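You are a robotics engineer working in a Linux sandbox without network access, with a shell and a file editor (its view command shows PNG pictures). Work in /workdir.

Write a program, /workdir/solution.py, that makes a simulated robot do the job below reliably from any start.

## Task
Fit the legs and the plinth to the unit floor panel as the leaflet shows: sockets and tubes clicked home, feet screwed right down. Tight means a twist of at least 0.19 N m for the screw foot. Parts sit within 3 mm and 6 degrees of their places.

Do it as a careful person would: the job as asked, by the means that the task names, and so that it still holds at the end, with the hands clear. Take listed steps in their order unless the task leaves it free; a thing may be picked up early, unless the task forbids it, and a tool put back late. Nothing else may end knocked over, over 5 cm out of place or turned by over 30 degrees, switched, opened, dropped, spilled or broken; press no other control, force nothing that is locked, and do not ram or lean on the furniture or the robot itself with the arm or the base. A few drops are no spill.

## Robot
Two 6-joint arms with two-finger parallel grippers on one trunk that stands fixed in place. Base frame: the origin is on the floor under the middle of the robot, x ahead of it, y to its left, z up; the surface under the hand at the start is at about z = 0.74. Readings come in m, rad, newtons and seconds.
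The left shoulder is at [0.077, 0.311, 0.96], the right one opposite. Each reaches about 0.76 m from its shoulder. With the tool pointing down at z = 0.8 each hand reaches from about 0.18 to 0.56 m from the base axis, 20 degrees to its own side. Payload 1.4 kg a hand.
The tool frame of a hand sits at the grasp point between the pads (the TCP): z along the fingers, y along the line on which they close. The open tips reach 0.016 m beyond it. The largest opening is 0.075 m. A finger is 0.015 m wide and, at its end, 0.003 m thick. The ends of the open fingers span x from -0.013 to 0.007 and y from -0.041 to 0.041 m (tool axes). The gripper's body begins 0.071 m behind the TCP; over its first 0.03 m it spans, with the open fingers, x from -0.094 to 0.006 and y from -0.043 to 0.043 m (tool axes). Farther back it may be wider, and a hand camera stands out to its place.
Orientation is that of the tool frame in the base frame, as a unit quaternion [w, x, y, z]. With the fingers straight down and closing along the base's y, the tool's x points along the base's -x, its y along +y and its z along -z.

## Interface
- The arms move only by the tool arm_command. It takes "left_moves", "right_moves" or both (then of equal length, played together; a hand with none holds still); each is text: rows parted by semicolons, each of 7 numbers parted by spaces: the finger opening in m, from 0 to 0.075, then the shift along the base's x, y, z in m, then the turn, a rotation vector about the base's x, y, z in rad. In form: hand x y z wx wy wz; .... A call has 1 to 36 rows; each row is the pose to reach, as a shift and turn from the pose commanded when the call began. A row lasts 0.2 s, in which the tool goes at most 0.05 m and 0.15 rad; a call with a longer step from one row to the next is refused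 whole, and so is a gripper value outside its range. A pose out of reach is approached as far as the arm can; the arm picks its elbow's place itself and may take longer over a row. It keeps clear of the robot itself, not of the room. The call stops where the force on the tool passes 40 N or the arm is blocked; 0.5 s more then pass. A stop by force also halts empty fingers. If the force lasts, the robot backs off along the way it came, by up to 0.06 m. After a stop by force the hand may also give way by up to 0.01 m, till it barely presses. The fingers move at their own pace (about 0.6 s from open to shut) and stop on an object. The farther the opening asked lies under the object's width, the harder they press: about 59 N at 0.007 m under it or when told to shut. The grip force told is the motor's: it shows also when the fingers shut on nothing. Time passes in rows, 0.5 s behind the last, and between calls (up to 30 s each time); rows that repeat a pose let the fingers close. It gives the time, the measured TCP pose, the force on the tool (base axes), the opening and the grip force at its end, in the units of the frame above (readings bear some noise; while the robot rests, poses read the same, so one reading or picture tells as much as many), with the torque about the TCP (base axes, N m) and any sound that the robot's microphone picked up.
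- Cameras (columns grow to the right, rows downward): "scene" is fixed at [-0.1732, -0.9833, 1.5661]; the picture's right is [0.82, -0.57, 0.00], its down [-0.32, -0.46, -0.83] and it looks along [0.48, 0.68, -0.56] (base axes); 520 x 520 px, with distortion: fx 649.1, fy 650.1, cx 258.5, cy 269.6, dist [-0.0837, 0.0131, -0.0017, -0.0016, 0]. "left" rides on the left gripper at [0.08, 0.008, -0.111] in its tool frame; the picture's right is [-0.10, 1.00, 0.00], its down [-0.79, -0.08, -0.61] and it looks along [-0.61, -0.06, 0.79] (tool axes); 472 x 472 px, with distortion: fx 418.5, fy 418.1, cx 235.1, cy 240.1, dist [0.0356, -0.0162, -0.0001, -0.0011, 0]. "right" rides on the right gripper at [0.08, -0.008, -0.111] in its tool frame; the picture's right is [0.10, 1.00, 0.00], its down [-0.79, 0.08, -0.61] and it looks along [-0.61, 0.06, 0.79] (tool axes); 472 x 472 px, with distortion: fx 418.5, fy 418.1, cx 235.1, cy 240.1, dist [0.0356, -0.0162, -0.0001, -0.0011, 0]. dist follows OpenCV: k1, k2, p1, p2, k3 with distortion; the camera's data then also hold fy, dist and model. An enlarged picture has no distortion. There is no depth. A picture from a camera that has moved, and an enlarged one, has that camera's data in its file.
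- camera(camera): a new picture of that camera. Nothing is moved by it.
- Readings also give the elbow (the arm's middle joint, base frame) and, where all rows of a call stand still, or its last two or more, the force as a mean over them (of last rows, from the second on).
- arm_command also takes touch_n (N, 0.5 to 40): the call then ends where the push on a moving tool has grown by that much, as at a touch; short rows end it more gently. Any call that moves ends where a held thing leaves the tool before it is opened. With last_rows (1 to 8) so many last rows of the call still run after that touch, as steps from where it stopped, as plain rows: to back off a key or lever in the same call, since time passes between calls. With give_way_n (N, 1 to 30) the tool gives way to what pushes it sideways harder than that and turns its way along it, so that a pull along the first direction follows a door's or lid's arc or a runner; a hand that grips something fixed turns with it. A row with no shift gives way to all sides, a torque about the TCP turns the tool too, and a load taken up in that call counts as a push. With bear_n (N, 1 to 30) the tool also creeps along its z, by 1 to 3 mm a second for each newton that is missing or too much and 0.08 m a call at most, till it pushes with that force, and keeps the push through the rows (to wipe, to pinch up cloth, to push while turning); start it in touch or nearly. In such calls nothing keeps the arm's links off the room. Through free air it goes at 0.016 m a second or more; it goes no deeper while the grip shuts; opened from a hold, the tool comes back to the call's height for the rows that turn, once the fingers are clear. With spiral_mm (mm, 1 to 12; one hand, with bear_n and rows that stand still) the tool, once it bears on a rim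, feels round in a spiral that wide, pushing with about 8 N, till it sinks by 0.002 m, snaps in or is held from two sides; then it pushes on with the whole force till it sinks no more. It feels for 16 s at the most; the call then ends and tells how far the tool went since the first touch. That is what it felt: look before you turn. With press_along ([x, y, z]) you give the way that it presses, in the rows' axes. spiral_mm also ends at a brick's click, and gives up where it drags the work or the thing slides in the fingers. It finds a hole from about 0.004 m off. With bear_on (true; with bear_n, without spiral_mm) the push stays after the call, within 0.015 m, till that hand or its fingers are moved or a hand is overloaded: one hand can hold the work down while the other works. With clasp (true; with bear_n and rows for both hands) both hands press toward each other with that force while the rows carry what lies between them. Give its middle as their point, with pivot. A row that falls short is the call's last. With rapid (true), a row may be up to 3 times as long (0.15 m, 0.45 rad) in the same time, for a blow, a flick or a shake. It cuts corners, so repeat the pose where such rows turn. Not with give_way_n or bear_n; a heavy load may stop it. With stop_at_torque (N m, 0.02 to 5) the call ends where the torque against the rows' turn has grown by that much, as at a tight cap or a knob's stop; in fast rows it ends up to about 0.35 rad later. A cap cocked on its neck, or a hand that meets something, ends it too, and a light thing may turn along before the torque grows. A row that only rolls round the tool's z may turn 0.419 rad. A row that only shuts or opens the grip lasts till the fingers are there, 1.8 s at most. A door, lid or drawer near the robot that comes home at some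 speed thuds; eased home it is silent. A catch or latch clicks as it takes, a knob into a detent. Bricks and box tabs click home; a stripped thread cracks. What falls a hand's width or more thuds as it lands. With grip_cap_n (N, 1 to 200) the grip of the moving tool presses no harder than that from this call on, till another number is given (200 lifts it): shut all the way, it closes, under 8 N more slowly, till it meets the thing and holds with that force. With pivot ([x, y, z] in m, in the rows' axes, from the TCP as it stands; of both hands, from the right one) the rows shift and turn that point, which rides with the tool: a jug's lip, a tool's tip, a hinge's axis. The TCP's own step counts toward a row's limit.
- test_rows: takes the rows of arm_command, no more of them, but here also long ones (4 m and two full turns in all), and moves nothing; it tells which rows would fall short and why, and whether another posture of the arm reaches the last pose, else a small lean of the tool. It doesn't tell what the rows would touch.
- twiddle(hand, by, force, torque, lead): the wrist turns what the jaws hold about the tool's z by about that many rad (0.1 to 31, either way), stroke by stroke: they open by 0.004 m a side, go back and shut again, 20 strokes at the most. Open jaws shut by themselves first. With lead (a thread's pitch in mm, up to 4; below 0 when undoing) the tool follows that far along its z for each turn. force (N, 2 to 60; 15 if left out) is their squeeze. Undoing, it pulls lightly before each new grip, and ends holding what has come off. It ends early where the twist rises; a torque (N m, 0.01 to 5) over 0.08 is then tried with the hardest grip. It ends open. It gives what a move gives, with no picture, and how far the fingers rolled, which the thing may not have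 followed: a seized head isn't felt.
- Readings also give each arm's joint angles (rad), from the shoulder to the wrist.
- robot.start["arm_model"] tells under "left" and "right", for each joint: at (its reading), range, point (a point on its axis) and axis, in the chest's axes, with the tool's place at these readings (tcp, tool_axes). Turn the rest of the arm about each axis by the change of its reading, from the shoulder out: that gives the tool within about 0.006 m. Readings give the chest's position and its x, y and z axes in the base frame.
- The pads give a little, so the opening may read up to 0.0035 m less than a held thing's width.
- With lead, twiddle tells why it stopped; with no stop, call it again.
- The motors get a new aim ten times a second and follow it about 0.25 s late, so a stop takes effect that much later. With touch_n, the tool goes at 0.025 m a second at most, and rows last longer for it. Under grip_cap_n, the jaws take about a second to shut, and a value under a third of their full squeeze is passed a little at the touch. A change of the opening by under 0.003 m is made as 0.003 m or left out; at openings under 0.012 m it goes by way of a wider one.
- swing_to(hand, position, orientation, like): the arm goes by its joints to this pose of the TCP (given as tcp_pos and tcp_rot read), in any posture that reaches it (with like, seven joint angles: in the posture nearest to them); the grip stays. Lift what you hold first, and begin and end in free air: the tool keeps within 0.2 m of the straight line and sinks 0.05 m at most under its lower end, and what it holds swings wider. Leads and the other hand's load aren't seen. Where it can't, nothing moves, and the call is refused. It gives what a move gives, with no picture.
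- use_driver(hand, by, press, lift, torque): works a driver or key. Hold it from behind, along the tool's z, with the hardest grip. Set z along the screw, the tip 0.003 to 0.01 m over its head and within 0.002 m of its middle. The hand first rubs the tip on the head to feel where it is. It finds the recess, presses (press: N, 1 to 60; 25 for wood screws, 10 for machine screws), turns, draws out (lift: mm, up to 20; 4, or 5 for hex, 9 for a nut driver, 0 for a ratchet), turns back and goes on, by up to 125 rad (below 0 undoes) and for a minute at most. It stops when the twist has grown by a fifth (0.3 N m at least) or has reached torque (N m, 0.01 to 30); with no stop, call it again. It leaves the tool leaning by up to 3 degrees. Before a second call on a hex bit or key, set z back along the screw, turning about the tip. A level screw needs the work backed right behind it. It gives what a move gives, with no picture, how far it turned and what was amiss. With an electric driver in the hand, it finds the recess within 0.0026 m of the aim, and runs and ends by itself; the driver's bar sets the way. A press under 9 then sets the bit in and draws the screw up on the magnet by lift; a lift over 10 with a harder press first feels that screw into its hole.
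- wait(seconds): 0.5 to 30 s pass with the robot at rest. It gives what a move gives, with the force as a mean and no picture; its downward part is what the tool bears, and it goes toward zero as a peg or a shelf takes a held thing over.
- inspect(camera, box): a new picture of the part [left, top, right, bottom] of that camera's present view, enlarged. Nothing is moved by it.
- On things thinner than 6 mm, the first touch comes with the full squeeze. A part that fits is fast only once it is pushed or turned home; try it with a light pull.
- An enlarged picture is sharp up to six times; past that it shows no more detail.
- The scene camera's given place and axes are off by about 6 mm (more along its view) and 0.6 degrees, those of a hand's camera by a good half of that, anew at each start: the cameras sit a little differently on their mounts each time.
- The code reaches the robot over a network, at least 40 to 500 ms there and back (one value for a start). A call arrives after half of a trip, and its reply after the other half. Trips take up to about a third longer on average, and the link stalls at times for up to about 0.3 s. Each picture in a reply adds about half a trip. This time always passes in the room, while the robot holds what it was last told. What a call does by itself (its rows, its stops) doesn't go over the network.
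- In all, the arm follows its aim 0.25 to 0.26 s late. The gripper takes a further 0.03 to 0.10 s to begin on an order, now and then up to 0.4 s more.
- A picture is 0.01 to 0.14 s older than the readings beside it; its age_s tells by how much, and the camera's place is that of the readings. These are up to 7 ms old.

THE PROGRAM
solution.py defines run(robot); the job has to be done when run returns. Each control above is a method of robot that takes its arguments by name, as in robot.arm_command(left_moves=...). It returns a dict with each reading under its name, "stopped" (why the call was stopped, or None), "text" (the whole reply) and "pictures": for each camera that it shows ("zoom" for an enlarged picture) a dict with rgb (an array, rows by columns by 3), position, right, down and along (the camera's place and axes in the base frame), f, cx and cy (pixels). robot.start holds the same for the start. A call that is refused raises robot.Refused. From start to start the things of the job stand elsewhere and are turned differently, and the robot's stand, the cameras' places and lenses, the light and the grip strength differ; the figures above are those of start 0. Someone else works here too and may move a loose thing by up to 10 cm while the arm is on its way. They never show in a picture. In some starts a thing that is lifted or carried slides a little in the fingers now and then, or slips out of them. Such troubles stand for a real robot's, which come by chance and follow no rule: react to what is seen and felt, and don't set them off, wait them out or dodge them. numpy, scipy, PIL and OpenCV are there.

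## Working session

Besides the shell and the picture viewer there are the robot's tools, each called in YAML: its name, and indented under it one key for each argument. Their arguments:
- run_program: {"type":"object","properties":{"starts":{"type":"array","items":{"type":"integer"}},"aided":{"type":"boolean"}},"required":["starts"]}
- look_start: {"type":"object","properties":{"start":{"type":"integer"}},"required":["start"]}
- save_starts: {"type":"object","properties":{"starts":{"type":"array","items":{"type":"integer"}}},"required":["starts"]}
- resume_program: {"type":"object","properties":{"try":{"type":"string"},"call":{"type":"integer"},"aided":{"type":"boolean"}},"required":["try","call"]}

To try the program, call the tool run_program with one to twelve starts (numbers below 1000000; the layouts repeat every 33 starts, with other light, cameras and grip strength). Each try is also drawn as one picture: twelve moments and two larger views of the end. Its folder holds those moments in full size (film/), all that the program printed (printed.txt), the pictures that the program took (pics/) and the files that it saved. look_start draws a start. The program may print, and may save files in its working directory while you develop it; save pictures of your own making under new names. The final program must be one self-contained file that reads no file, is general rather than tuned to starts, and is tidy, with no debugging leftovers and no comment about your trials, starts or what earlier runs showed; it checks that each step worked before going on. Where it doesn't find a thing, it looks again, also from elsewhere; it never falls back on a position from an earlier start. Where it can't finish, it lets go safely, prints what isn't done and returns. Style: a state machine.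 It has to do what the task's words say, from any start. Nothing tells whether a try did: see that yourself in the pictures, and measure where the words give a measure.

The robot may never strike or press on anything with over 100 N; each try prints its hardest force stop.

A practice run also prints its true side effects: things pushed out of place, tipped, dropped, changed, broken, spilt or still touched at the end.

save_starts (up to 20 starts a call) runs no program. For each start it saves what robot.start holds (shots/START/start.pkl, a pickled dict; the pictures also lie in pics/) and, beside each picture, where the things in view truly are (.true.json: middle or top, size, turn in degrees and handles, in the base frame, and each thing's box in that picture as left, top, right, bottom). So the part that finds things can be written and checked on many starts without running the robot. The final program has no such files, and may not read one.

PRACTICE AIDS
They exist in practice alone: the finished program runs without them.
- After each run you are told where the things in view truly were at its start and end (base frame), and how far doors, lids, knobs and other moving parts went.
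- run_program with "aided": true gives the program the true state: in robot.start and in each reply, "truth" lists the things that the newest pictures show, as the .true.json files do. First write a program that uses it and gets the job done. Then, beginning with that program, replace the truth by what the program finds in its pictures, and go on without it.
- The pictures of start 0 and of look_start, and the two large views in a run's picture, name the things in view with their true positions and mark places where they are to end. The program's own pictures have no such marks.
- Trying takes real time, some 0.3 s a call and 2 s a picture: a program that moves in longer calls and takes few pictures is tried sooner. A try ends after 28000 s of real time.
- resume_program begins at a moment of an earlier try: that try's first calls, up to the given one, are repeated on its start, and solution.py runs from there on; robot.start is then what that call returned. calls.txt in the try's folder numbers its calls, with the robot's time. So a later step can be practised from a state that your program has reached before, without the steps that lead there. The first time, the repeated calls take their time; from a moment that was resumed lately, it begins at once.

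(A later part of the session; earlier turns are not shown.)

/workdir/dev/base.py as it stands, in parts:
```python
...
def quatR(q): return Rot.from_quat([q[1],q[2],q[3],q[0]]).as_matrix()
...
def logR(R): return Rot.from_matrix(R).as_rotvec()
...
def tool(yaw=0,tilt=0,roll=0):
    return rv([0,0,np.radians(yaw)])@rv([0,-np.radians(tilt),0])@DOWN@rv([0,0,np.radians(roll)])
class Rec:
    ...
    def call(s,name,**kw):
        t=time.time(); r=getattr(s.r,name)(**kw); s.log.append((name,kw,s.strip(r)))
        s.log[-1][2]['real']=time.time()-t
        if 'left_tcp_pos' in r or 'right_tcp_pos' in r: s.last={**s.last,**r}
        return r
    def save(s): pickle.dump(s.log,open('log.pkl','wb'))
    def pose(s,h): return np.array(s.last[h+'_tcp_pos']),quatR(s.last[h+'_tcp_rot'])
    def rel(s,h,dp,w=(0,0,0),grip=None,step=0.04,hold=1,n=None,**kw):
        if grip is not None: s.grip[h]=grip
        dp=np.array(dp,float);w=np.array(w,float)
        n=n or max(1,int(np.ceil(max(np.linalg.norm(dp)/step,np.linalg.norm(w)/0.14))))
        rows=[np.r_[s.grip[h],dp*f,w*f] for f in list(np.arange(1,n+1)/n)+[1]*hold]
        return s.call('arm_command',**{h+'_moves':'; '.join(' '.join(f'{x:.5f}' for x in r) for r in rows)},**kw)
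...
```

run_program:
  starts: [0]

```text
start 0: the program ran to its end; ended at 31 s after 29 calls; force stops 0; side effects: none; picture: runs/004_start0/film.png
truly, at the start (base frame, m): unit floor panel middle [0.501, -0.015, 0.749], turned -88.0 degrees; plinth clip middle [0.542, 0.445, 0.748], turned -51.0 degrees; plinth clip middle [0.399, -0.47, 0.748], turned 49.0 degrees; short navy plinth middle [0.702, -0.009, 0.805], turned -85.0 degrees; leg socket middle [0.483, 0.308, 0.768], turned -93.0 degrees; leg tube middle [0.37, 0.21, 0.756], turned 180.0 degrees; screw foot middle [0.657, 0.243, 0.76], turned 87.0 degrees; leg socket middle [0.472, -0.235, 0.768], turned -90.0 degrees; leg tube middle [0.346, -0.135, 0.756], turned -103.0 degrees; screw foot middle [0.539, -0.442, 0.76], turned -22.0 degrees; leg socket middle [0.479, 0.22, 0.768], turned -93.0 degrees; leg tube middle [0.369, 0.306, 0.756], turned -60.0 degrees; screw foot middle [0.35, 0.388, 0.76], turned -84.0 degrees; leg socket middle [0.472, -0.323, 0.768], turned -90.0 degrees; leg tube middle [0.352, -0.299, 0.756], turned -131.0 degrees; screw foot middle [0.651, -0.26, 0.76], turned -146.0 degrees
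truly, at the end (base frame, m): unit floor panel middle [0.501, -0.015, 0.749], turned -88.0 degrees; plinth clip middle [0.542, 0.445, 0.748], turned -51.0 degrees; plinth clip middle [0.399, -0.47, 0.748], turned 49.0 degrees; short navy plinth middle [0.702, -0.009, 0.805], turned -85.0 degrees; leg socket middle [0.483, 0.308, 0.768], turned -93.0 degrees; leg socket middle [0.472, -0.235, 0.768], turned -90.0 degrees; leg tube middle [0.346, -0.135, 0.756], turned -103.0 degrees; screw foot middle [0.539, -0.442, 0.76], turned -22.0 degrees; leg socket middle [0.479, 0.22, 0.768], turned -93.0 degrees; leg tube middle [0.369, 0.306, 0.756], turned -60.0 degrees; screw foot middle [0.35, 0.388, 0.76], turned -84.0 degrees; leg socket middle [0.472, -0.323, 0.768], turned -90.0 degrees; leg tube middle [0.352, -0.299, 0.756], turned -131.0 degrees; screw foot middle [0.651, -0.26, 0.76], turned -146.0 degrees; leg parts holder middle [0.516, -0.279, 0.751], turned -90.0 degrees; leg parts holder middle [0.525, 0.262, 0.751], turned -93.0 degrees
5, 1.3, 1.583, -0.578]
left_elbow: [0.1641, 0.3709, 1.2021]
right_tcp_pos: [0.399, -0.0995, 0.9506]
right_tcp_rot: [0.006, -0.163, 0.987, 0.008]
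right_force: [-8.4, -5.5, -2.7]
right_ft_torque: [0.08, -0.07, -0.1]
right_gripper_width: 0.075
right_gripper_force: 0.2
right_joint angles: [0.508, 0.658, 0.0, 1.063, 1.403, 1.559, 0.183]
right_elbow: [0.218, -0.2122, 1.169]
right joints allow a turn about the tool's z of: [1.92, -2.269]
chest position: [-0.0001, 0.0, 0.96]
chest axes: [[1.0, 0.0001, 0.0], [-0.0001, 1.0, 0.0], [0.0, 0.0, 1.0]]
dict_keys(['stopped', 'text', 'clock', 'left_tcp_pos', 'left_tcp_rot', 'left_force', 'left_ft_torque', 'left_gripper_width', 'left_gripper_force', 'left_joint angles', 'left_elbow', 'right_tcp_pos', 'right_tcp_rot', 'right_force', 'right_ft_torque', 'right_gripper_width', 'right_gripper_force', 'right_joint angles', 'right_elbow', "right joints allow a turn about the tool's z of", 'chest position', 'chest axes', 'pictures'])
taken dict_keys(['stopped', 'text', 'taken', 'pictures']) 0.527733325958252
3 go right [ 0.42 -0.05  0.92] err [ 0.9 -2.3  4.6] [0.3437 0.2292 1.8333] F [-10.2, -7.5, -3.5] None [] 1.15
5 go right [ 0.42 -0.02  0.86] err [-0.9  2.7  5.7] [-0.3438  0.4584  0.3438] F [2.1, 0.2, 1.7] None [] 0.92
7 go right [ 0.45 -0.05  0.9 ] err [ -2.1  -0.1 -22. ] [-1.7627  0.9983 -1.9234] F [8.2, 6.5, 0.6] None [] 1.45
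9 go right [ 0.45 -0.1   0.9 ] err [-0.2 -0.7 -0.6] [0.7508 0.5257 0.0497] F [-1.6, 0.2, -2.3] None [] 1.25
11 go right [ 0.52 -0.05  0.9 ] err [-4.5  0.2 17.7] [-0.072  -0.6826  2.336 ] F [-9.2, -5.4, -2.2] None [] 1.58
13 go right [ 0.44 -0.28  0.85] err [  5.4  -0.7 -13.1] [-1.7185  0.5728 -2.0623] F [8.0, 0.7, -1.3] None [] 1.62
15 go right [ 0.455 -0.28   0.82 ] err [-2.4 -1.1 -1.3] [-0.0514  1.2884 -0.251 ] F [5.3, 0.1, -1.2] None [] 1.21
17 go right [ 0.5  -0.42  0.86] err [ 8.3 -1.7 11.9] [-0.3326 -4.25   -0.1442] F [-7.3, 2.6, -0.5] None [] 1.21
19 go right [ 0.5  -0.44  0.8 ] err [-10.7   5.1 -17.6] [1.2777 4.7308 0.5231] F [5.6, -1.4, -2.1] None [] 1.05
21 go right [ 0.45 -0.44  0.86] err [ 8.7 -3.1 18.6] [ 0.3439 -4.8148 -0.1146] F [-7.7, 2.5, -0.9] None [] 1.13
23 go right [ 0.39 -0.47  0.8 ] err [-2.7  5.8 -6.4] [0.6874 2.2914 0.9166] F [5.2, -1.3, -0.5] None [] 1.17
25 go right [ 0.34 -0.3   0.85] err [ 9.2 -3.9 -1. ] [-0.2292 -0.6875  1.6042] F [3.7, -0.4, -0.2] None [] 1.38
27 go right [ 0.33 -0.33  0.8 ] err [-12.6  -1.1  -1.8] [-0.3806  1.0876 -2.8199] F [3.5, -1.6, -2.0] None [] 1.58
```

```bash
cd /workdir; d=$(ls -d runs/* | tail -1); ls $d $d/pics; cat $d/printed.txt
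```

```text
runs/004_start0:
calls.txt
film
film.png
log.pkl
pics
printed.txt
solution.py

runs/004_start0/pics:
000_left.json
000_left.png
000_right.json
000_right.png
000_scene.json
000_scene.png
002_right.json
002_right.png
004_right.json
004_right.png
007_right.json
007_right.png
009_right.json
009_right.png
011_right.json
011_right.png
014_right.json
014_right.png
016_right.json
016_right.png
018_right.json
018_right.png
021_right.json
021_right.png
023_right.json
023_right.png
026_right.json
026_right.png
028_right.json
028_right.png
030_right.json
030_right.png
033_right.json
033_right.png
034_scene.json
034_scene.png
/workdir/runs/004_start0 True 2
1 go right [ 0.4  -0.1   0.95] err [-1.   0.5  0.6] [ 1.0218 -0.5177 -1.2448] F [-8.4, -5.5, -2.7] None [] 0.93
clock: 1.5
left_tcp_pos: [0.33, 0.5149, 0.9567]
left_tcp_rot: [0.002, -0.009, 1.0, 0.008]
left_force: [0.0, -0.3, 0.2]
left_ft_torque: [-0.02, 0.04, 0.0]
left_gripper_width: 0.075
left_gripper_force: 0.0
left_joint angles: [-0.597, 0.414, 0.0, 1.415, 1.3, 1.583, -0.578]
left_elbow: [0.1641, 0.3709, 1.2021]
right_tcp_pos: [0.399, -0.0995, 0.9506]
right_tcp_rot: [0.006, -0.163, 0.987, 0.008]
right_force: [-8.4, -5.5, -2.7]
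right_ft_torque: [0.08, -0.07, -0.1]
right_gripper_width: 0.075
right_gripper_force: 0.2
right_joint angles: [0.508, 0.658, 0.0, 1.063, 1.403, 1.559, 0.183]
right_elbow: [0.218, -0.2122, 1.169]
right joints allow a turn about the tool's z of: [1.92, -2.269]
chest position: [-0.0001, 0.0, 0.96]
chest axes: [[1.0, 0.0001, 0.0], [-0.0001, 1.0, 0.0], [0.0, 0.0, 1.0]]
dict_keys(['stopped', 'text', 'clock', 'left_tcp_pos', 'left_tcp_rot', 'left_force', 'left_ft_torque', 'left_gripper_width', 'left_gripper_force', 'left_joint angles', 'left_elbow', 'right_tcp_pos', 'right_tcp_rot', 'right_force', 'right_ft_torque', 'right_gripper_width', 'right_gripper_force', 'right_joint angles', 'right_elbow', "right joints allow a turn about the tool's z of", 'chest position', 'chest axes', 'pictures'])
taken dict_keys(['stopped', 'text', 'taken', 'pictures']) 0.527733325958252
3 go right [ 0.42 -0.05  0.92] err [ 0.9 -2.3  4.6] [0.3437 0.2292 1.8333] F [-10.2, -7.5, -3.5] None [] 1.15
5 go right [ 0.42 -0.02  0.86] err [-0.9  2.7  5.7] [-0.3438  0.4584  0.3438] F [2.1, 0.2, 1.7] None [] 0.92
7 go right [ 0.45 -0.05  0.9 ] err [ -2.1  -0.1 -22. ] [-1.7627  0.9983 -1.9234] F [8.2, 6.5, 0.6] None [] 1.45
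9 go right [ 0.45 -0.1   0.9 ] err [-0.2 -0.7 -0.6] [0.7508 0.5257 0.0497] F [-1.6, 0.2, -2.3] None [] 1.25
11 go right [ 0.52 -0.05  0.9 ] err [-4.5  0.2 17.7] [-0.072  -0.6826  2.336 ] F [-9.2, -5.4, -2.2] None [] 1.58
13 go right [ 0.44 -0.28  0.85] err [  5.4  -0.7 -13.1] [-1.7185  0.5728 -2.0623] F [8.0, 0.7, -1.3] None [] 1.62
15 go right [ 0.455 -0.28   0.82 ] err [-2.4 -1.1 -1.3] [-0.0514  1.2884 -0.251 ] F [5.3, 0.1, -1.2] None [] 1.21
17 go right [ 0.5  -0.42  0.86] err [ 8.3 -1.7 11.9] [-0.3326 -4.25   -0.1442] F [-7.3, 2.6, -0.5] None [] 1.21
19 go right [ 0.5  -0.44  0.8 ] err [-10.7   5.1 -17.6] [1.2777 4.7308 0.5231] F [5.6, -1.4, -2.1] None [] 1.05
21 go right [ 0.45 -0.44  0.86] err [ 8.7 -3.1 18.6] [ 0.3439 -4.8148 -0.1146] F [-7.7, 2.5, -0.9] None [] 1.13
23 go right [ 0.39 -0.47  0.8 ] err [-2.7  5.8 -6.4] [0.6874 2.2914 0.9166] F [5.2, -1.3, -0.5] None [] 1.17
25 go right [ 0.34 -0.3   0.85] err [ 9.2 -3.9 -1. ] [-0.2292 -0.6875  1.6042] F [3.7, -0.4, -0.2] None [] 1.38
27 go right [ 0.33 -0.33  0.8 ] err [-12.6  -1.1  -1.8] [-0.3806  1.0876 -2.8199] F [3.5, -1.6, -2.0] None [] 1.58
```

```bash
cd /workdir/dev; cat > mont.py <<'EOF'
import sys,glob
from PIL import Image,ImageDraw
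def mont(files,out='/tmp/a.png',cols=4,size=472):
    rows=(len(files)+cols-1)//cols
    im=Image.new('RGB',(size*cols,size*rows))
    for i,f in enumerate(files):
        a=Image.open(f).convert('RGB').resize((size,size),Image.LANCZOS); ImageDraw.Draw(a).text((3,3),f.split('/')[-1],fill=(255,255,0))
        im.paste(a,((i%cols)*size,(i//cols)*size))
    im.save(out)
if __name__=='__main__':
    mont(sys.argv[3:],cols=int(sys.argv[1]),size=int(sys.argv[2]))
EOF
python3 mont.py 4 472 $(ls ../runs/004_start0/pics/*right.png | tail -n +2 | sed -n '1,3p;5,7p;9,14p')
```

```text
(no output)
```

View /tmp/a.png

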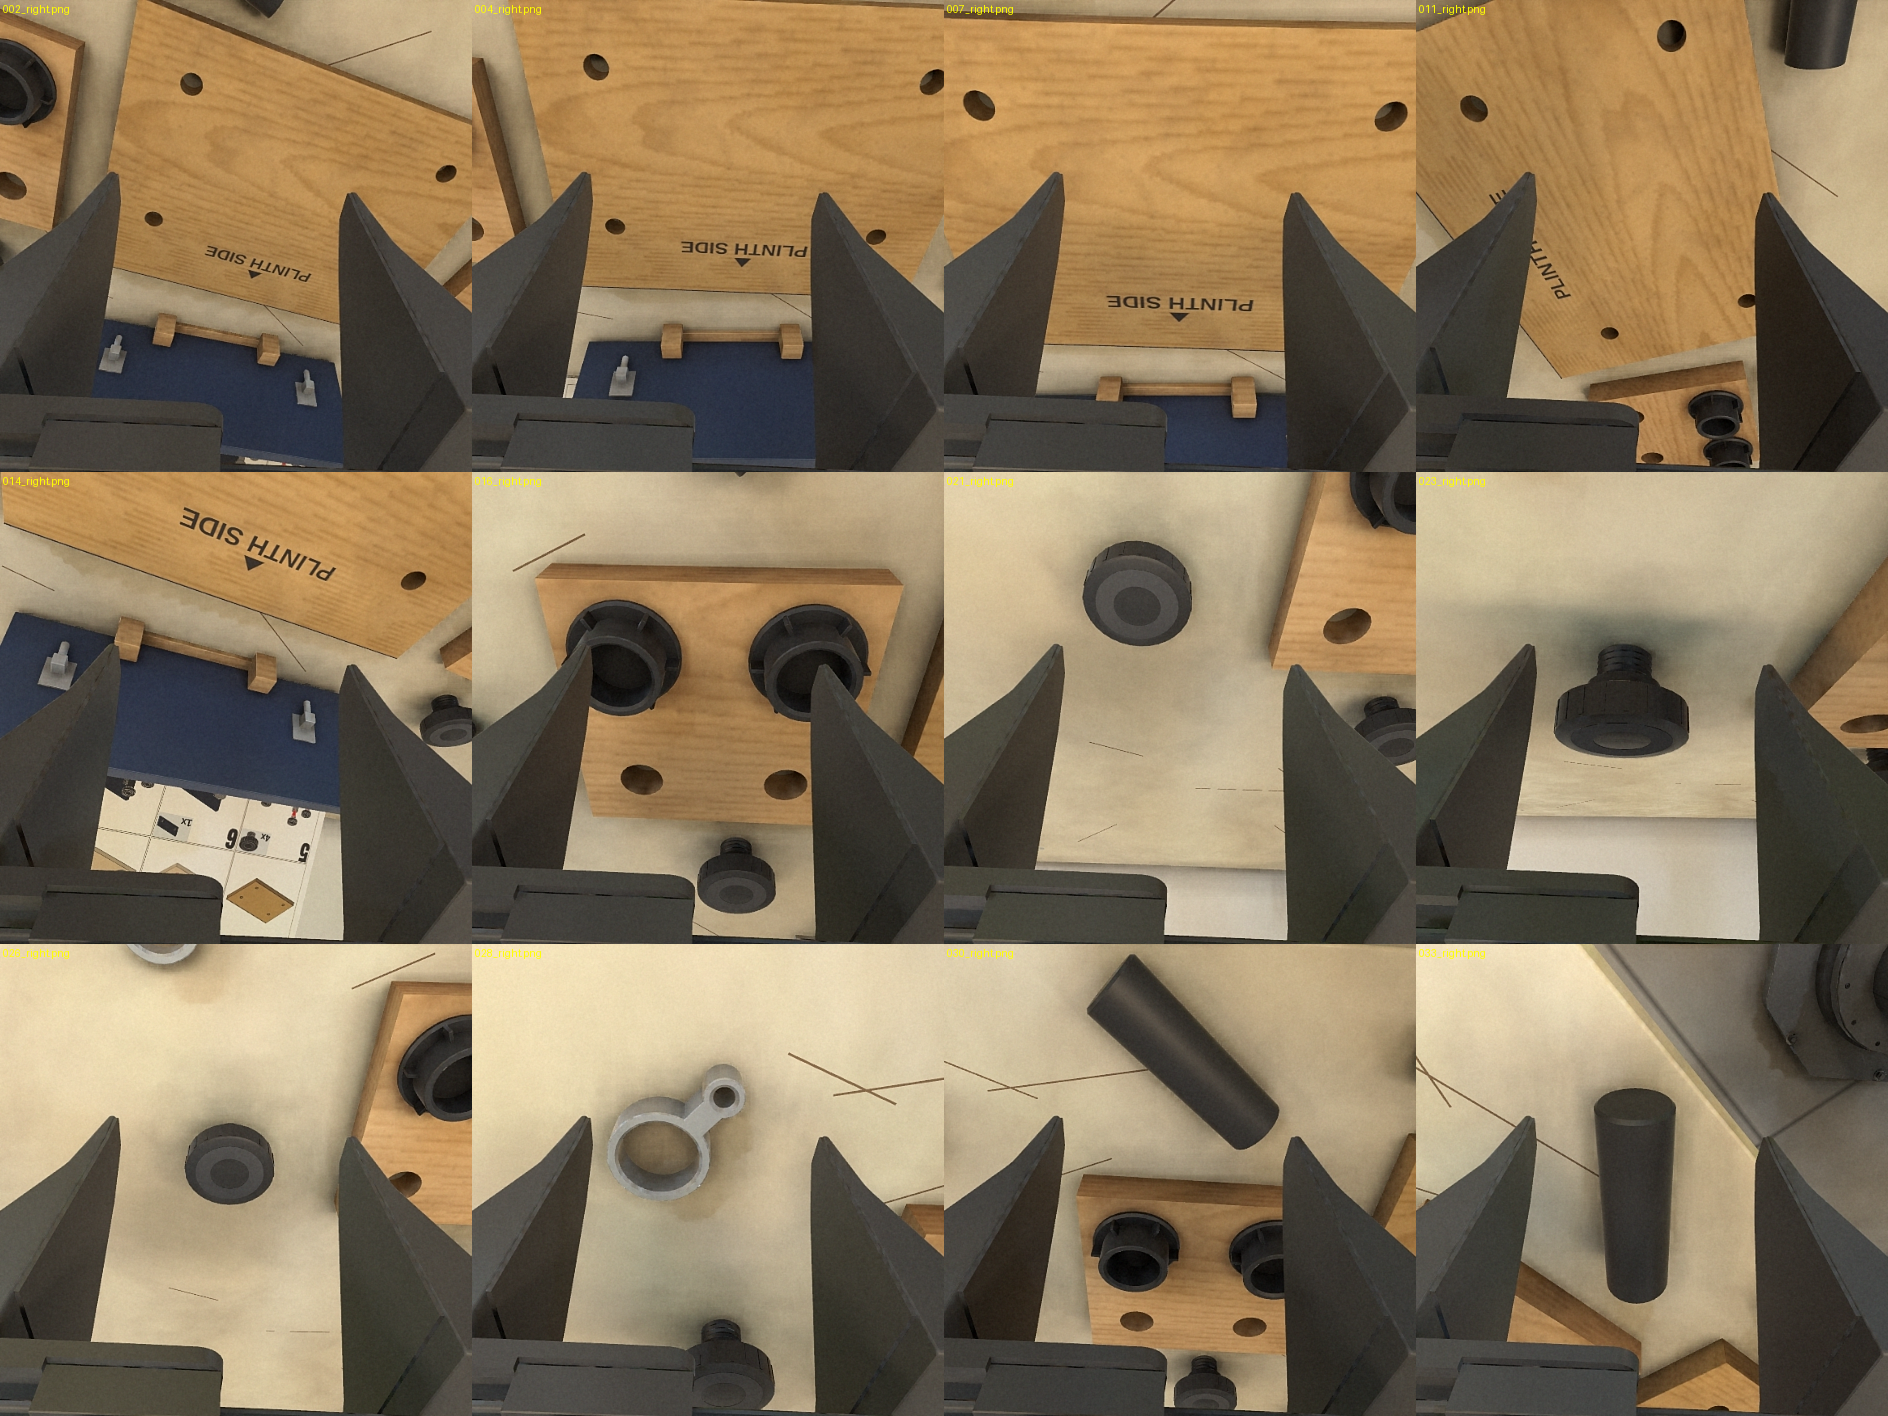

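```bash
cd /workdir/dev; cat > e2.py <<'EOF'
def run(robot):
    b=Rec(robot)
    def proj(p,X):
        d=np.array(X)-p['position']; z=d@p['along']; return p['cx']+p['f']*(d@p['right'])/z,p['cy']+p['f']*(d@p['down'])/z,z
    def zoom(X,size,cam='right'):
        p=b.call('camera',camera=cam)['pictures'][cam]; u,v,z=proj(p,X); s=size*p['f']/z/2
        n=p['rgb'].shape[0]; s=min(s,n/2-1); u=np.clip(u,s,n-s); v=np.clip(v,s,n-s)
        r=b.call('inspect',camera=cam,box=[int(u-s),int(v-s),int(u+s),int(v+s)])
    def go(p,R,h='right'):
        b.go(h,p,R); b.go(h,p,R,hold=0)
    try:
        go([0.44,-0.323,0.90],tool(0,10)); 
        go([0.43,-0.323,0.82],tool(0,0)); zoom([0.472,-0.323,0.77],0.11)
        go([0.43,-0.323,0.80],tool(0,30)); zoom([0.472,-0.323,0.77],0.11)
        go([0.44,-0.44,0.85],tool(0,20));
        go([0.49,-0.44,0.79],tool(0,40)); zoom([0.539,-0.442,0.76],0.11)
        go([0.40,-0.47,0.84],tool(0,0));
        go([0.385,-0.47,0.79],tool(0,0)); zoom([0.399,-0.47,0.75],0.11)
        go([0.385,-0.47,0.79],tool(0,30)); zoom([0.399,-0.47,0.75],0.11)
        go([0.36,-0.30,0.88],tool(0,0));
        go([0.32,-0.34,0.80],tool(49,20)); zoom([0.32,-0.337,0.756],0.08)
        go([0.36,-0.20,0.88],tool(0,0));
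        go([0.346,-0.18,0.80],tool(77,20)); zoom([0.335,-0.184,0.756],0.08)
        go([0.45,-0.10,0.90],tool(0,20));
        go([0.62,-0.12,0.81],tool(5,42)); zoom([0.70,-0.12,0.785],0.11)
        go([0.62,-0.15,0.81],tool(35,42)); zoom([0.70,-0.12,0.785],0.11)
        go([0.55,-0.10,0.88],tool(10,20)); zoom([0.70,-0.05,0.785],0.25)
        go([0.35,-0.15,1.0],tool(0,0)); zoom([0.33,-0.15,1.08],0.36,'scene')
        go([0.35,-0.15,1.0],tool(-35,0)); zoom([0.33,-0.15,1.08],0.36,'scene')
        go([0.35,-0.15,1.0],tool(55,0)); zoom([0.33,-0.15,1.08],0.36,'scene')
    finally: b.save()
EOF
cat base.py e2.py > ../solution.py
```

```text
(no output)
```

run_program:
  starts: [0]

```text
start 0: the program ran to its end; ended at 66 s after 64 calls; force stops 0; side effects: none; picture: runs/005_start0/film.png
truly, at the start (base frame, m): unit floor panel middle [0.501, -0.015, 0.749], turned -88.0 degrees; plinth clip middle [0.542, 0.445, 0.748], turned -51.0 degrees; plinth clip middle [0.399, -0.47, 0.748], turned 49.0 degrees; short navy plinth middle [0.702, -0.009, 0.805], turned -85.0 degrees; leg socket middle [0.483, 0.308, 0.768], turned -93.0 degrees; leg tube middle [0.37, 0.21, 0.756], turned 180.0 degrees; screw foot middle [0.657, 0.243, 0.76], turned 87.0 degrees; leg socket middle [0.472, -0.235, 0.768], turned -90.0 degrees; leg tube middle [0.346, -0.135, 0.756], turned -103.0 degrees; screw foot middle [0.539, -0.442, 0.76], turned -22.0 degrees; leg socket middle [0.479, 0.22, 0.768], turned -93.0 degrees; leg tube middle [0.369, 0.306, 0.756], turned -60.0 degrees; screw foot middle [0.35, 0.388, 0.76], turned -84.0 degrees; leg socket middle [0.472, -0.323, 0.768], turned -90.0 degrees; leg tube middle [0.352, -0.299, 0.756], turned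 -131.0 degrees; screw foot middle [0.651, -0.26, 0.76], turned -146.0 degrees
truly, at the end (base frame, m): unit floor panel middle [0.501, -0.015, 0.749], turned -88.0 degrees; plinth clip middle [0.542, 0.445, 0.748], turned -51.0 degrees; plinth clip middle [0.399, -0.47, 0.748], turned 49.0 degrees; short navy plinth middle [0.702, -0.009, 0.805], turned -85.0 degrees; leg socket middle [0.483, 0.308, 0.768], turned -93.0 degrees; leg tube middle [0.37, 0.21, 0.756], turned 180.0 degrees; screw foot middle [0.657, 0.243, 0.76], turned 87.0 degrees; leg socket middle [0.472, -0.235, 0.768], turned -90.0 degrees; leg tube middle [0.346, -0.135, 0.756], turned -103.0 degrees; screw foot middle [0.539, -0.442, 0.76], turned -22.0 degrees; leg socket middle [0.479, 0.22, 0.768], turned -93.0 degrees; leg tube middle [0.369, 0.306, 0.756], turned -60.0 degrees; screw foot middle [0.35, 0.388, 0.76], turned -84.0 degrees; leg socket middle [0.472, -0.323, 0.768], turned -90.0 degrees; leg tube middle [0.352, -0.299, 0.756], turned -131.0 degrees; screw foot middle [0.651, -0.26, 0.76], turned -146.0 degrees
24  0.1837] F [4.7, -1.2, -2.4] None [] 0.81
27 go right [ 0.36 -0.3   0.88] err [ 1.1 -0.2  5.2] [ 1.1456 -2.6349  1.6038] F [-6.2, -0.4, -1.3] None [] 1.38
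28 go right [ 0.36 -0.3   0.88] err [-1.1 -1.4  0.8] [ 0.      0.1146 -0.4584] F [-5.8, -2.0, 0.0] None [] 0.6
29 go right [ 0.32 -0.34  0.8 ] err [-2.5  2.5 -4.2] [-1.7374  2.0513 -1.9758] F [4.1, 0.6, -1.5] None [] 1.5
30 go right [ 0.32 -0.34  0.8 ] err [ 2.7 -1.6  0.5] [-0.1512 -0.4203 -0.2625] F [4.9, 0.2, -0.8] None [] 0.79
33 go right [ 0.36 -0.2   0.88] err [1.5 1.2 3.1] [ 0.8027 -2.6373  2.408 ] F [-6.5, -3.5, -0.8] None [] 1.7
34 go right [ 0.36 -0.2   0.88] err [-1.1  1.3  0.7] [-0.1146  0.2292  0.1146] F [-5.6, -1.6, -1.0] None [] 0.72
35 go right [ 0.346 -0.18   0.8  ] err [ 0.6 -5.1 -2.6] [-1.8344  0.8397 -2.733 ] F [3.8, 1.1, 0.2] None [] 2.07
36 go right [ 0.346 -0.18   0.8  ] err [-1.5 -2.1 -3.3] [-0.6114  0.4221 -0.2132] F [5.4, 0.7, -2.2] None [] 0.9
39 go right [ 0.45 -0.1   0.9 ] err [0.4 4.3 9.9] [-0.1923 -2.6195  2.4109] F [-7.2, -4.8, -1.8] None [] 1.98
40 go right [ 0.45 -0.1   0.9 ] err [-0.5  2.3 -1.6] [-0.777  -0.1687  0.4451] F [-6.3, -3.5, -2.1] None [] 0.61
41 go right [ 0.62 -0.12  0.81] err [-10.4  -2.6  -0.1] [ 0.3441  2.3541 -2.0031] F [-8.3, -2.8, 1.3] None [] 1.36
42 go right [ 0.62 -0.12  0.81] err [ 0.5 -0.5  3.2] [-0.2301 -0.5052 -0.1844] F [-8.1, -3.3, 0.5] None [] 0.6
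45 go right [ 0.62 -0.15  0.81] err [11.8  1.5  3.7] [ 0.694  -2.0995 -0.3288] F [-9.5, -0.9, -0.3] None [] 1.21
46 go right [ 0.62 -0.15  0.81] err [ 4.3  1.  -0.4] [ 0.2669 -0.2237  0.2336] F [-4.2, -0.5, 0.9] None [] 0.86
49 go right [ 0.55 -0.1   0.88] err [-0.9  1.7  1.6] [ 1.9784 -0.3428  2.1232] F [-7.1, -3.4, -1.3] None [] 1.42
50 go right [ 0.55 -0.1   0.88] err [-0.8 -2.6 -3.2] [ 0.2235  0.963  -0.5113] F [-10.6, -5.0, -2.5] None [] 0.61
53 go right [ 0.35 -0.15  1.  ] err [ 4.5 -4.1 -9.7] [-1.8333  0.2292  0.    ] F [3.8, 0.5, 1.4] None [] 1.71
54 go right [ 0.35 -0.15  1.  ] err [-1.1 -1.2 -8. ] [-0.6875  1.6042 -0.2292] F [4.4, 0.2, 0.5] None [] 0.61
57 go right [ 0.35 -0.15  1.  ] err [-7.9  7.6  7. ] [ 0.2934 -0.2127  1.6454] F [5.4, 3.7, 2.6] None [] 1.16
58 go right [ 0.35 -0.15  1.  ] err [-1.2 -1.   4.6] [ 0.3337 -0.4656 -0.7468] F [2.8, 0.7, 3.0] None [] 0.53
61 go right [ 0.35 -0.15  1.  ] err [ 4.6 -1.5  0.7] [ 0.7812 -0.7561 -2.536 ] F [-0.8, -0.6, 0.4] None [] 1.92
62 go right [ 0.35 -0.15  1.  ] err [1.4 3.1 1.3] [ 0.4189 -0.5566  0.1277] F [-0.4, -0.2, 0.6] None [] 0.52
```

```bash
cd /workdir; d=$(ls -d runs/* | tail -1); ls $d/pics/*zoom.png; python3 dev/mont.py 4 472 $d/pics/*zoom.png
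```

```text
runs/005_start0/pics/007_zoom.png
runs/005_start0/pics/011_zoom.png
runs/005_start0/pics/018_zoom.png
runs/005_start0/pics/025_zoom.png
runs/005_start0/pics/030_zoom.png
runs/005_start0/pics/037_zoom.png
runs/005_start0/pics/044_zoom.png
runs/005_start0/pics/051_zoom.png
runs/005_start0/pics/056_zoom.png
runs/005_start0/pics/060_zoom.png
runs/005_start0/pics/065_zoom.png
runs/005_start0/pics/069_zoom.png
runs/005_start0/pics/073_zoom.png
```

View /tmp/a.png

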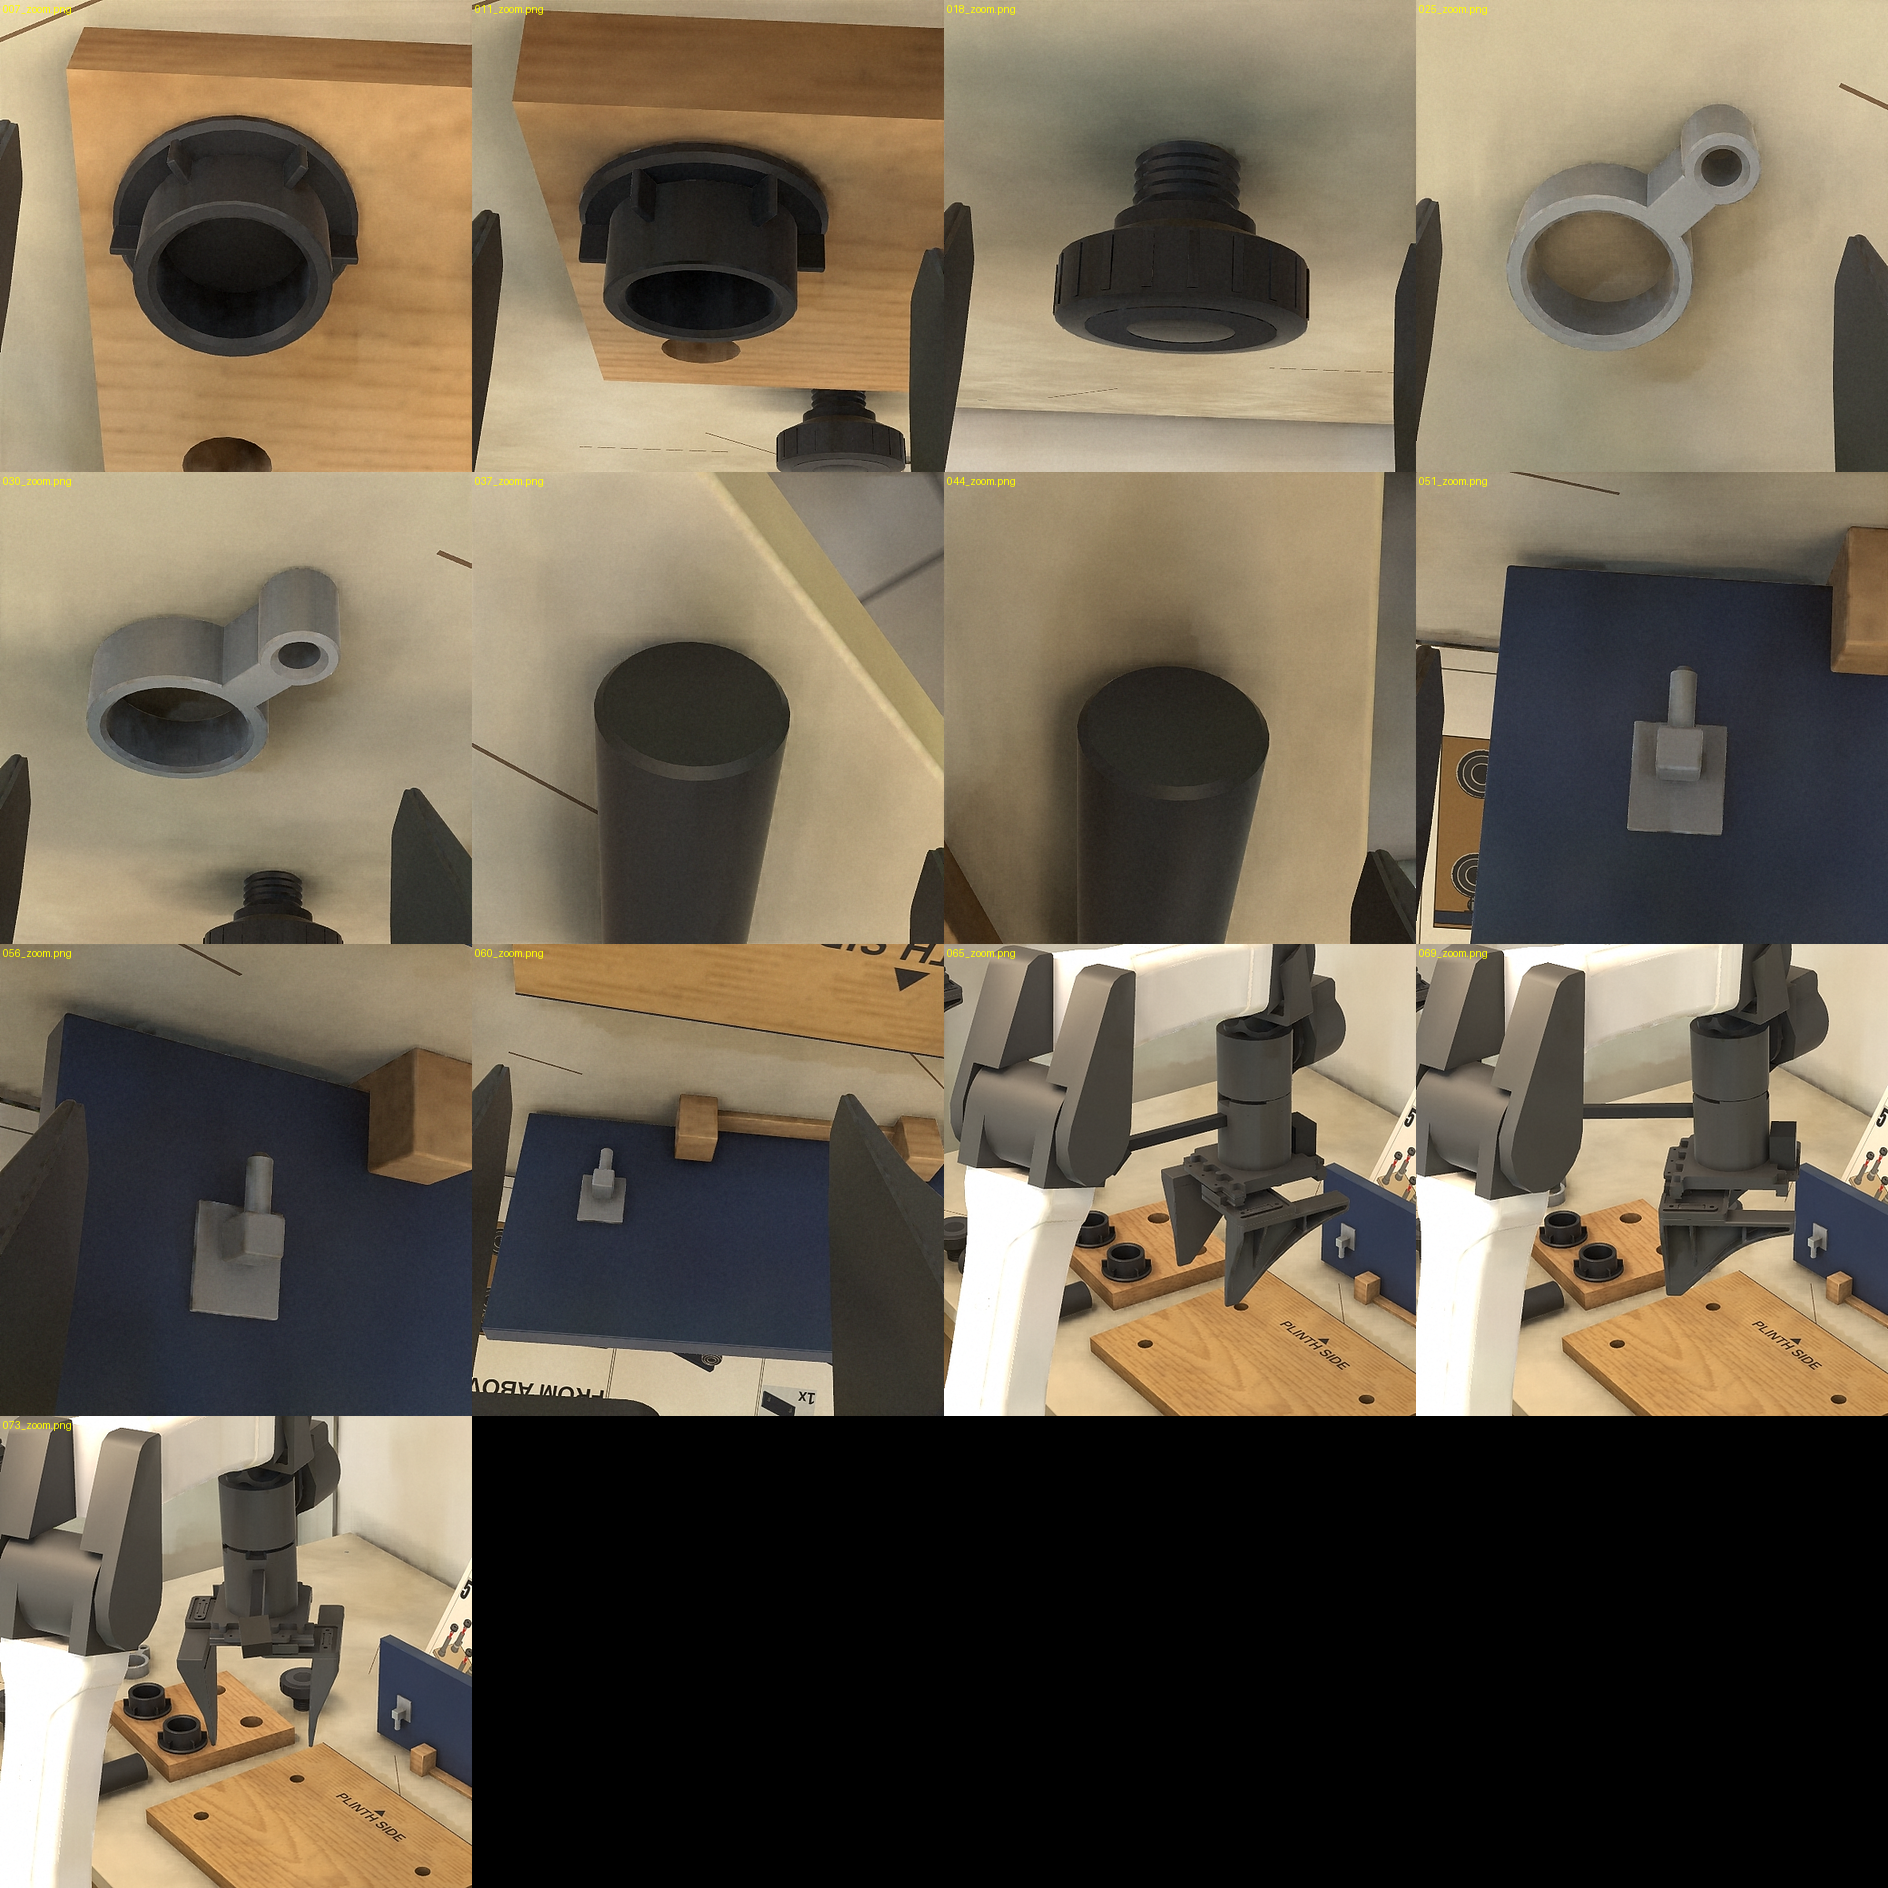

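```bash
cd /workdir/dev; cat > kin.py <<'EOF'
import numpy as np
from scipy.spatial.transform import Rotation as Rot
UPPER=0.264; FORE=np.hypot(0.245,0.06); FANG=np.arctan2(0.06,0.245); L4=0.074; L5=0.1663
SIDE={'left':1,'right':-1}
R0=np.array([[0,0,1.],[0,1,0],[-1,0,0]])
def Rx(a): c,s=np.cos(a),np.sin(a); return np.array([[1,0,0],[0,c,-s],[0,s,c]])
def Ry(a): c,s=np.cos(a),np.sin(a); return np.array([[c,0,s],[0,1,0],[-s,0,c]])
def Rz(a): c,s=np.cos(a),np.sin(a); return np.array([[c,-s,0],[s,c,0],[0,0,1]])
def neutral(h,q):
    s=SIDE[h]; return np.array([-s*q[0],q[1],q[3]-np.pi/2,q[4],s*(q[5]-np.pi/2),-s*q[6]])
def fk(h,a,full=False):
    p=np.array([0.06,0.3*SIDE[h],0.96]); R=Rz(a[0]); P=[p]; A=[R[:,2]]
    p=p+R@[0.02,0,0]; R=R@Ry(a[1]); P.append(p);A.append(R[:,1])
    p=p+R@[0,0,UPPER]; R=R@Ry(a[2]); P.append(p);A.append(R[:,1])
    p=p+R@[0.245,0,0.06]; R=R@Ry(a[3]); P.append(p);A.append(R[:,1])
    p=p+R@[L4,0,0]; R=R@Rz(a[4]); P.append(p);A.append(R[:,2])
    R=R@Rx(a[5]); P.append(p);A.append(R[:,0]); p=p+R@[L5,0,0]
    return (p,R@R0,np.array(P),np.array(A)) if full else (p,R@R0)
def ik(h,p,R):
    W=np.array(p)-L5*R[:,2]-[0.06,0.3*SIDE[h],0.96]; a1=np.arctan2(W[1],W[0]); M=Rz(-a1)@R@R0.T
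    y5=np.arcsin(np.clip(M[1,0],-1,1)); P=np.arctan2(-M[2,0],M[0,0]); roll=np.arctan2(-M[1,2],M[1,1])
    r=np.hypot(W[0],W[1])-0.02-L4*np.cos(P); z=W[2]+L4*np.sin(P); D=np.hypot(r,z)
    if D>UPPER+FORE: return None,UPPER+FORE-D
    e=np.arctan2(z,r); b=np.arccos((UPPER**2+D*D-FORE**2)/(2*UPPER*D)); g=np.arccos((FORE**2+D*D-UPPER**2)/(2*FORE*D))
    q2=np.pi/2-e-b; f=FANG-(e-g)
    return np.array([a1,q2,f-q2,P-f,y5,roll]),UPPER+FORE-D
def ok(h,p,R,m=0.01):
    a,s=ik(h,p,R)
    return a is not None and s>m and abs(a[3])<1.5 and abs(a[4])<1.45 and abs(a[5])<1.98
EOF
cat > e3.py <<'EOF'
def run(robot):
    b=Rec(robot); rng=np.random.default_rng(5)
    pan=[t for t in robot.start['truth'] if 'panel' in t['name']][0]; c=np.array(pan['centre'])
    try:
      for h in ('right','left'):
        s=SIDE[h]; o='left' if h=='right' else 'right'
        b.go(o,[0.28,-s*0.45,1.0],tool(0,10))
        n=0
        while n<36:
            R=tool(-s*rng.uniform(-10,70),rng.uniform(-5,35),rng.uniform(-70,70)); 
            Rc=R@np.array([-0.61,0,0.79]); aim=c+[rng.uniform(0.0,0.08),rng.uniform(-0.06,0.06),0.01]
            p=aim-Rc*rng.uniform(0.24,0.42)-R@[0.08,0,-0.111]
            if p[2]<0.89 or p[0]>0.55 or s*p[1]<-0.12 or not ok(h,p,R,0.02): continue
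            if (p+R@[0.12,0,-0.15])[2]<0.9: continue
            n+=1; p0,R0_=b.pose(h)
            b.rel(h,p-p0,logR(R@R0_.T),hold=2); r=b.call('inspect',camera=h,box=[0,0,472,472])
    finally: b.save()
EOF
cat base.py kin.py e3.py > ../solution.py; python3 - <<'EOF'
import pickle,sys
from base import *; from kin import *
for e in pickle.load(open('../runs/004_start0/log.pkl','rb'))[:8]:
    r=e[2]
    if 'right_tcp_pos' in r:
      for h in('left','right'):
        a=neutral(h,r[h+'_joint angles']); p,R=fk(h,a); print(h,(p-r[h+'_tcp_pos'])*1e3,np.degrees(logR(R@quatR(r[h+'_tcp_rot']).T)),ik(h,p,R)[0]-a)
EOF
```

```text
left [43.8102  1.1317  0.1746] [0.0006 0.1111 0.0619] [ 0. -0.  0. -0.  0. -0.]
right [44.1397  0.8624 -0.3527] [ 0.0402 -0.0242  0.0565] [-0.  0. -0.  0. -0. -0.]
left [44.3076  1.2019  0.1802] [0.0649 0.0163 0.062 ] [ 0.  0.  0. -0.  0. -0.]
right [41.767  13.7318  0.6928] [ 0.066  -0.0207 -0.128 ] [ 0.  0. -0.  0.  0.  0.]
left [44.3076  1.3019  0.1802] [0.0649 0.0163 0.062 ] [ 0.  0.  0. -0.  0. -0.]
right [43.6516  1.6584  0.0068] [-0.02   -0.0115  0.0574] [ 0. -0.  0. -0.  0.  0.]
left [44.3076  1.3019  0.1802] [0.0649 0.0163 0.062 ] [ 0.  0.  0. -0.  0. -0.]
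right [44.2548 -0.2283 -0.4617] [-0.006   0.0247  0.0573] [-0. -0.  0. -0. -0. -0.]
left [44.3076  1.3019  0.1802] [0.0649 0.0163 0.062 ] [ 0.  0.  0. -0.  0. -0.]
right [34.2236 26.8273  6.1378] [-0.0742 -0.007  -0.053 ] [ 0. -0.  0. -0. -0. -0.]
```

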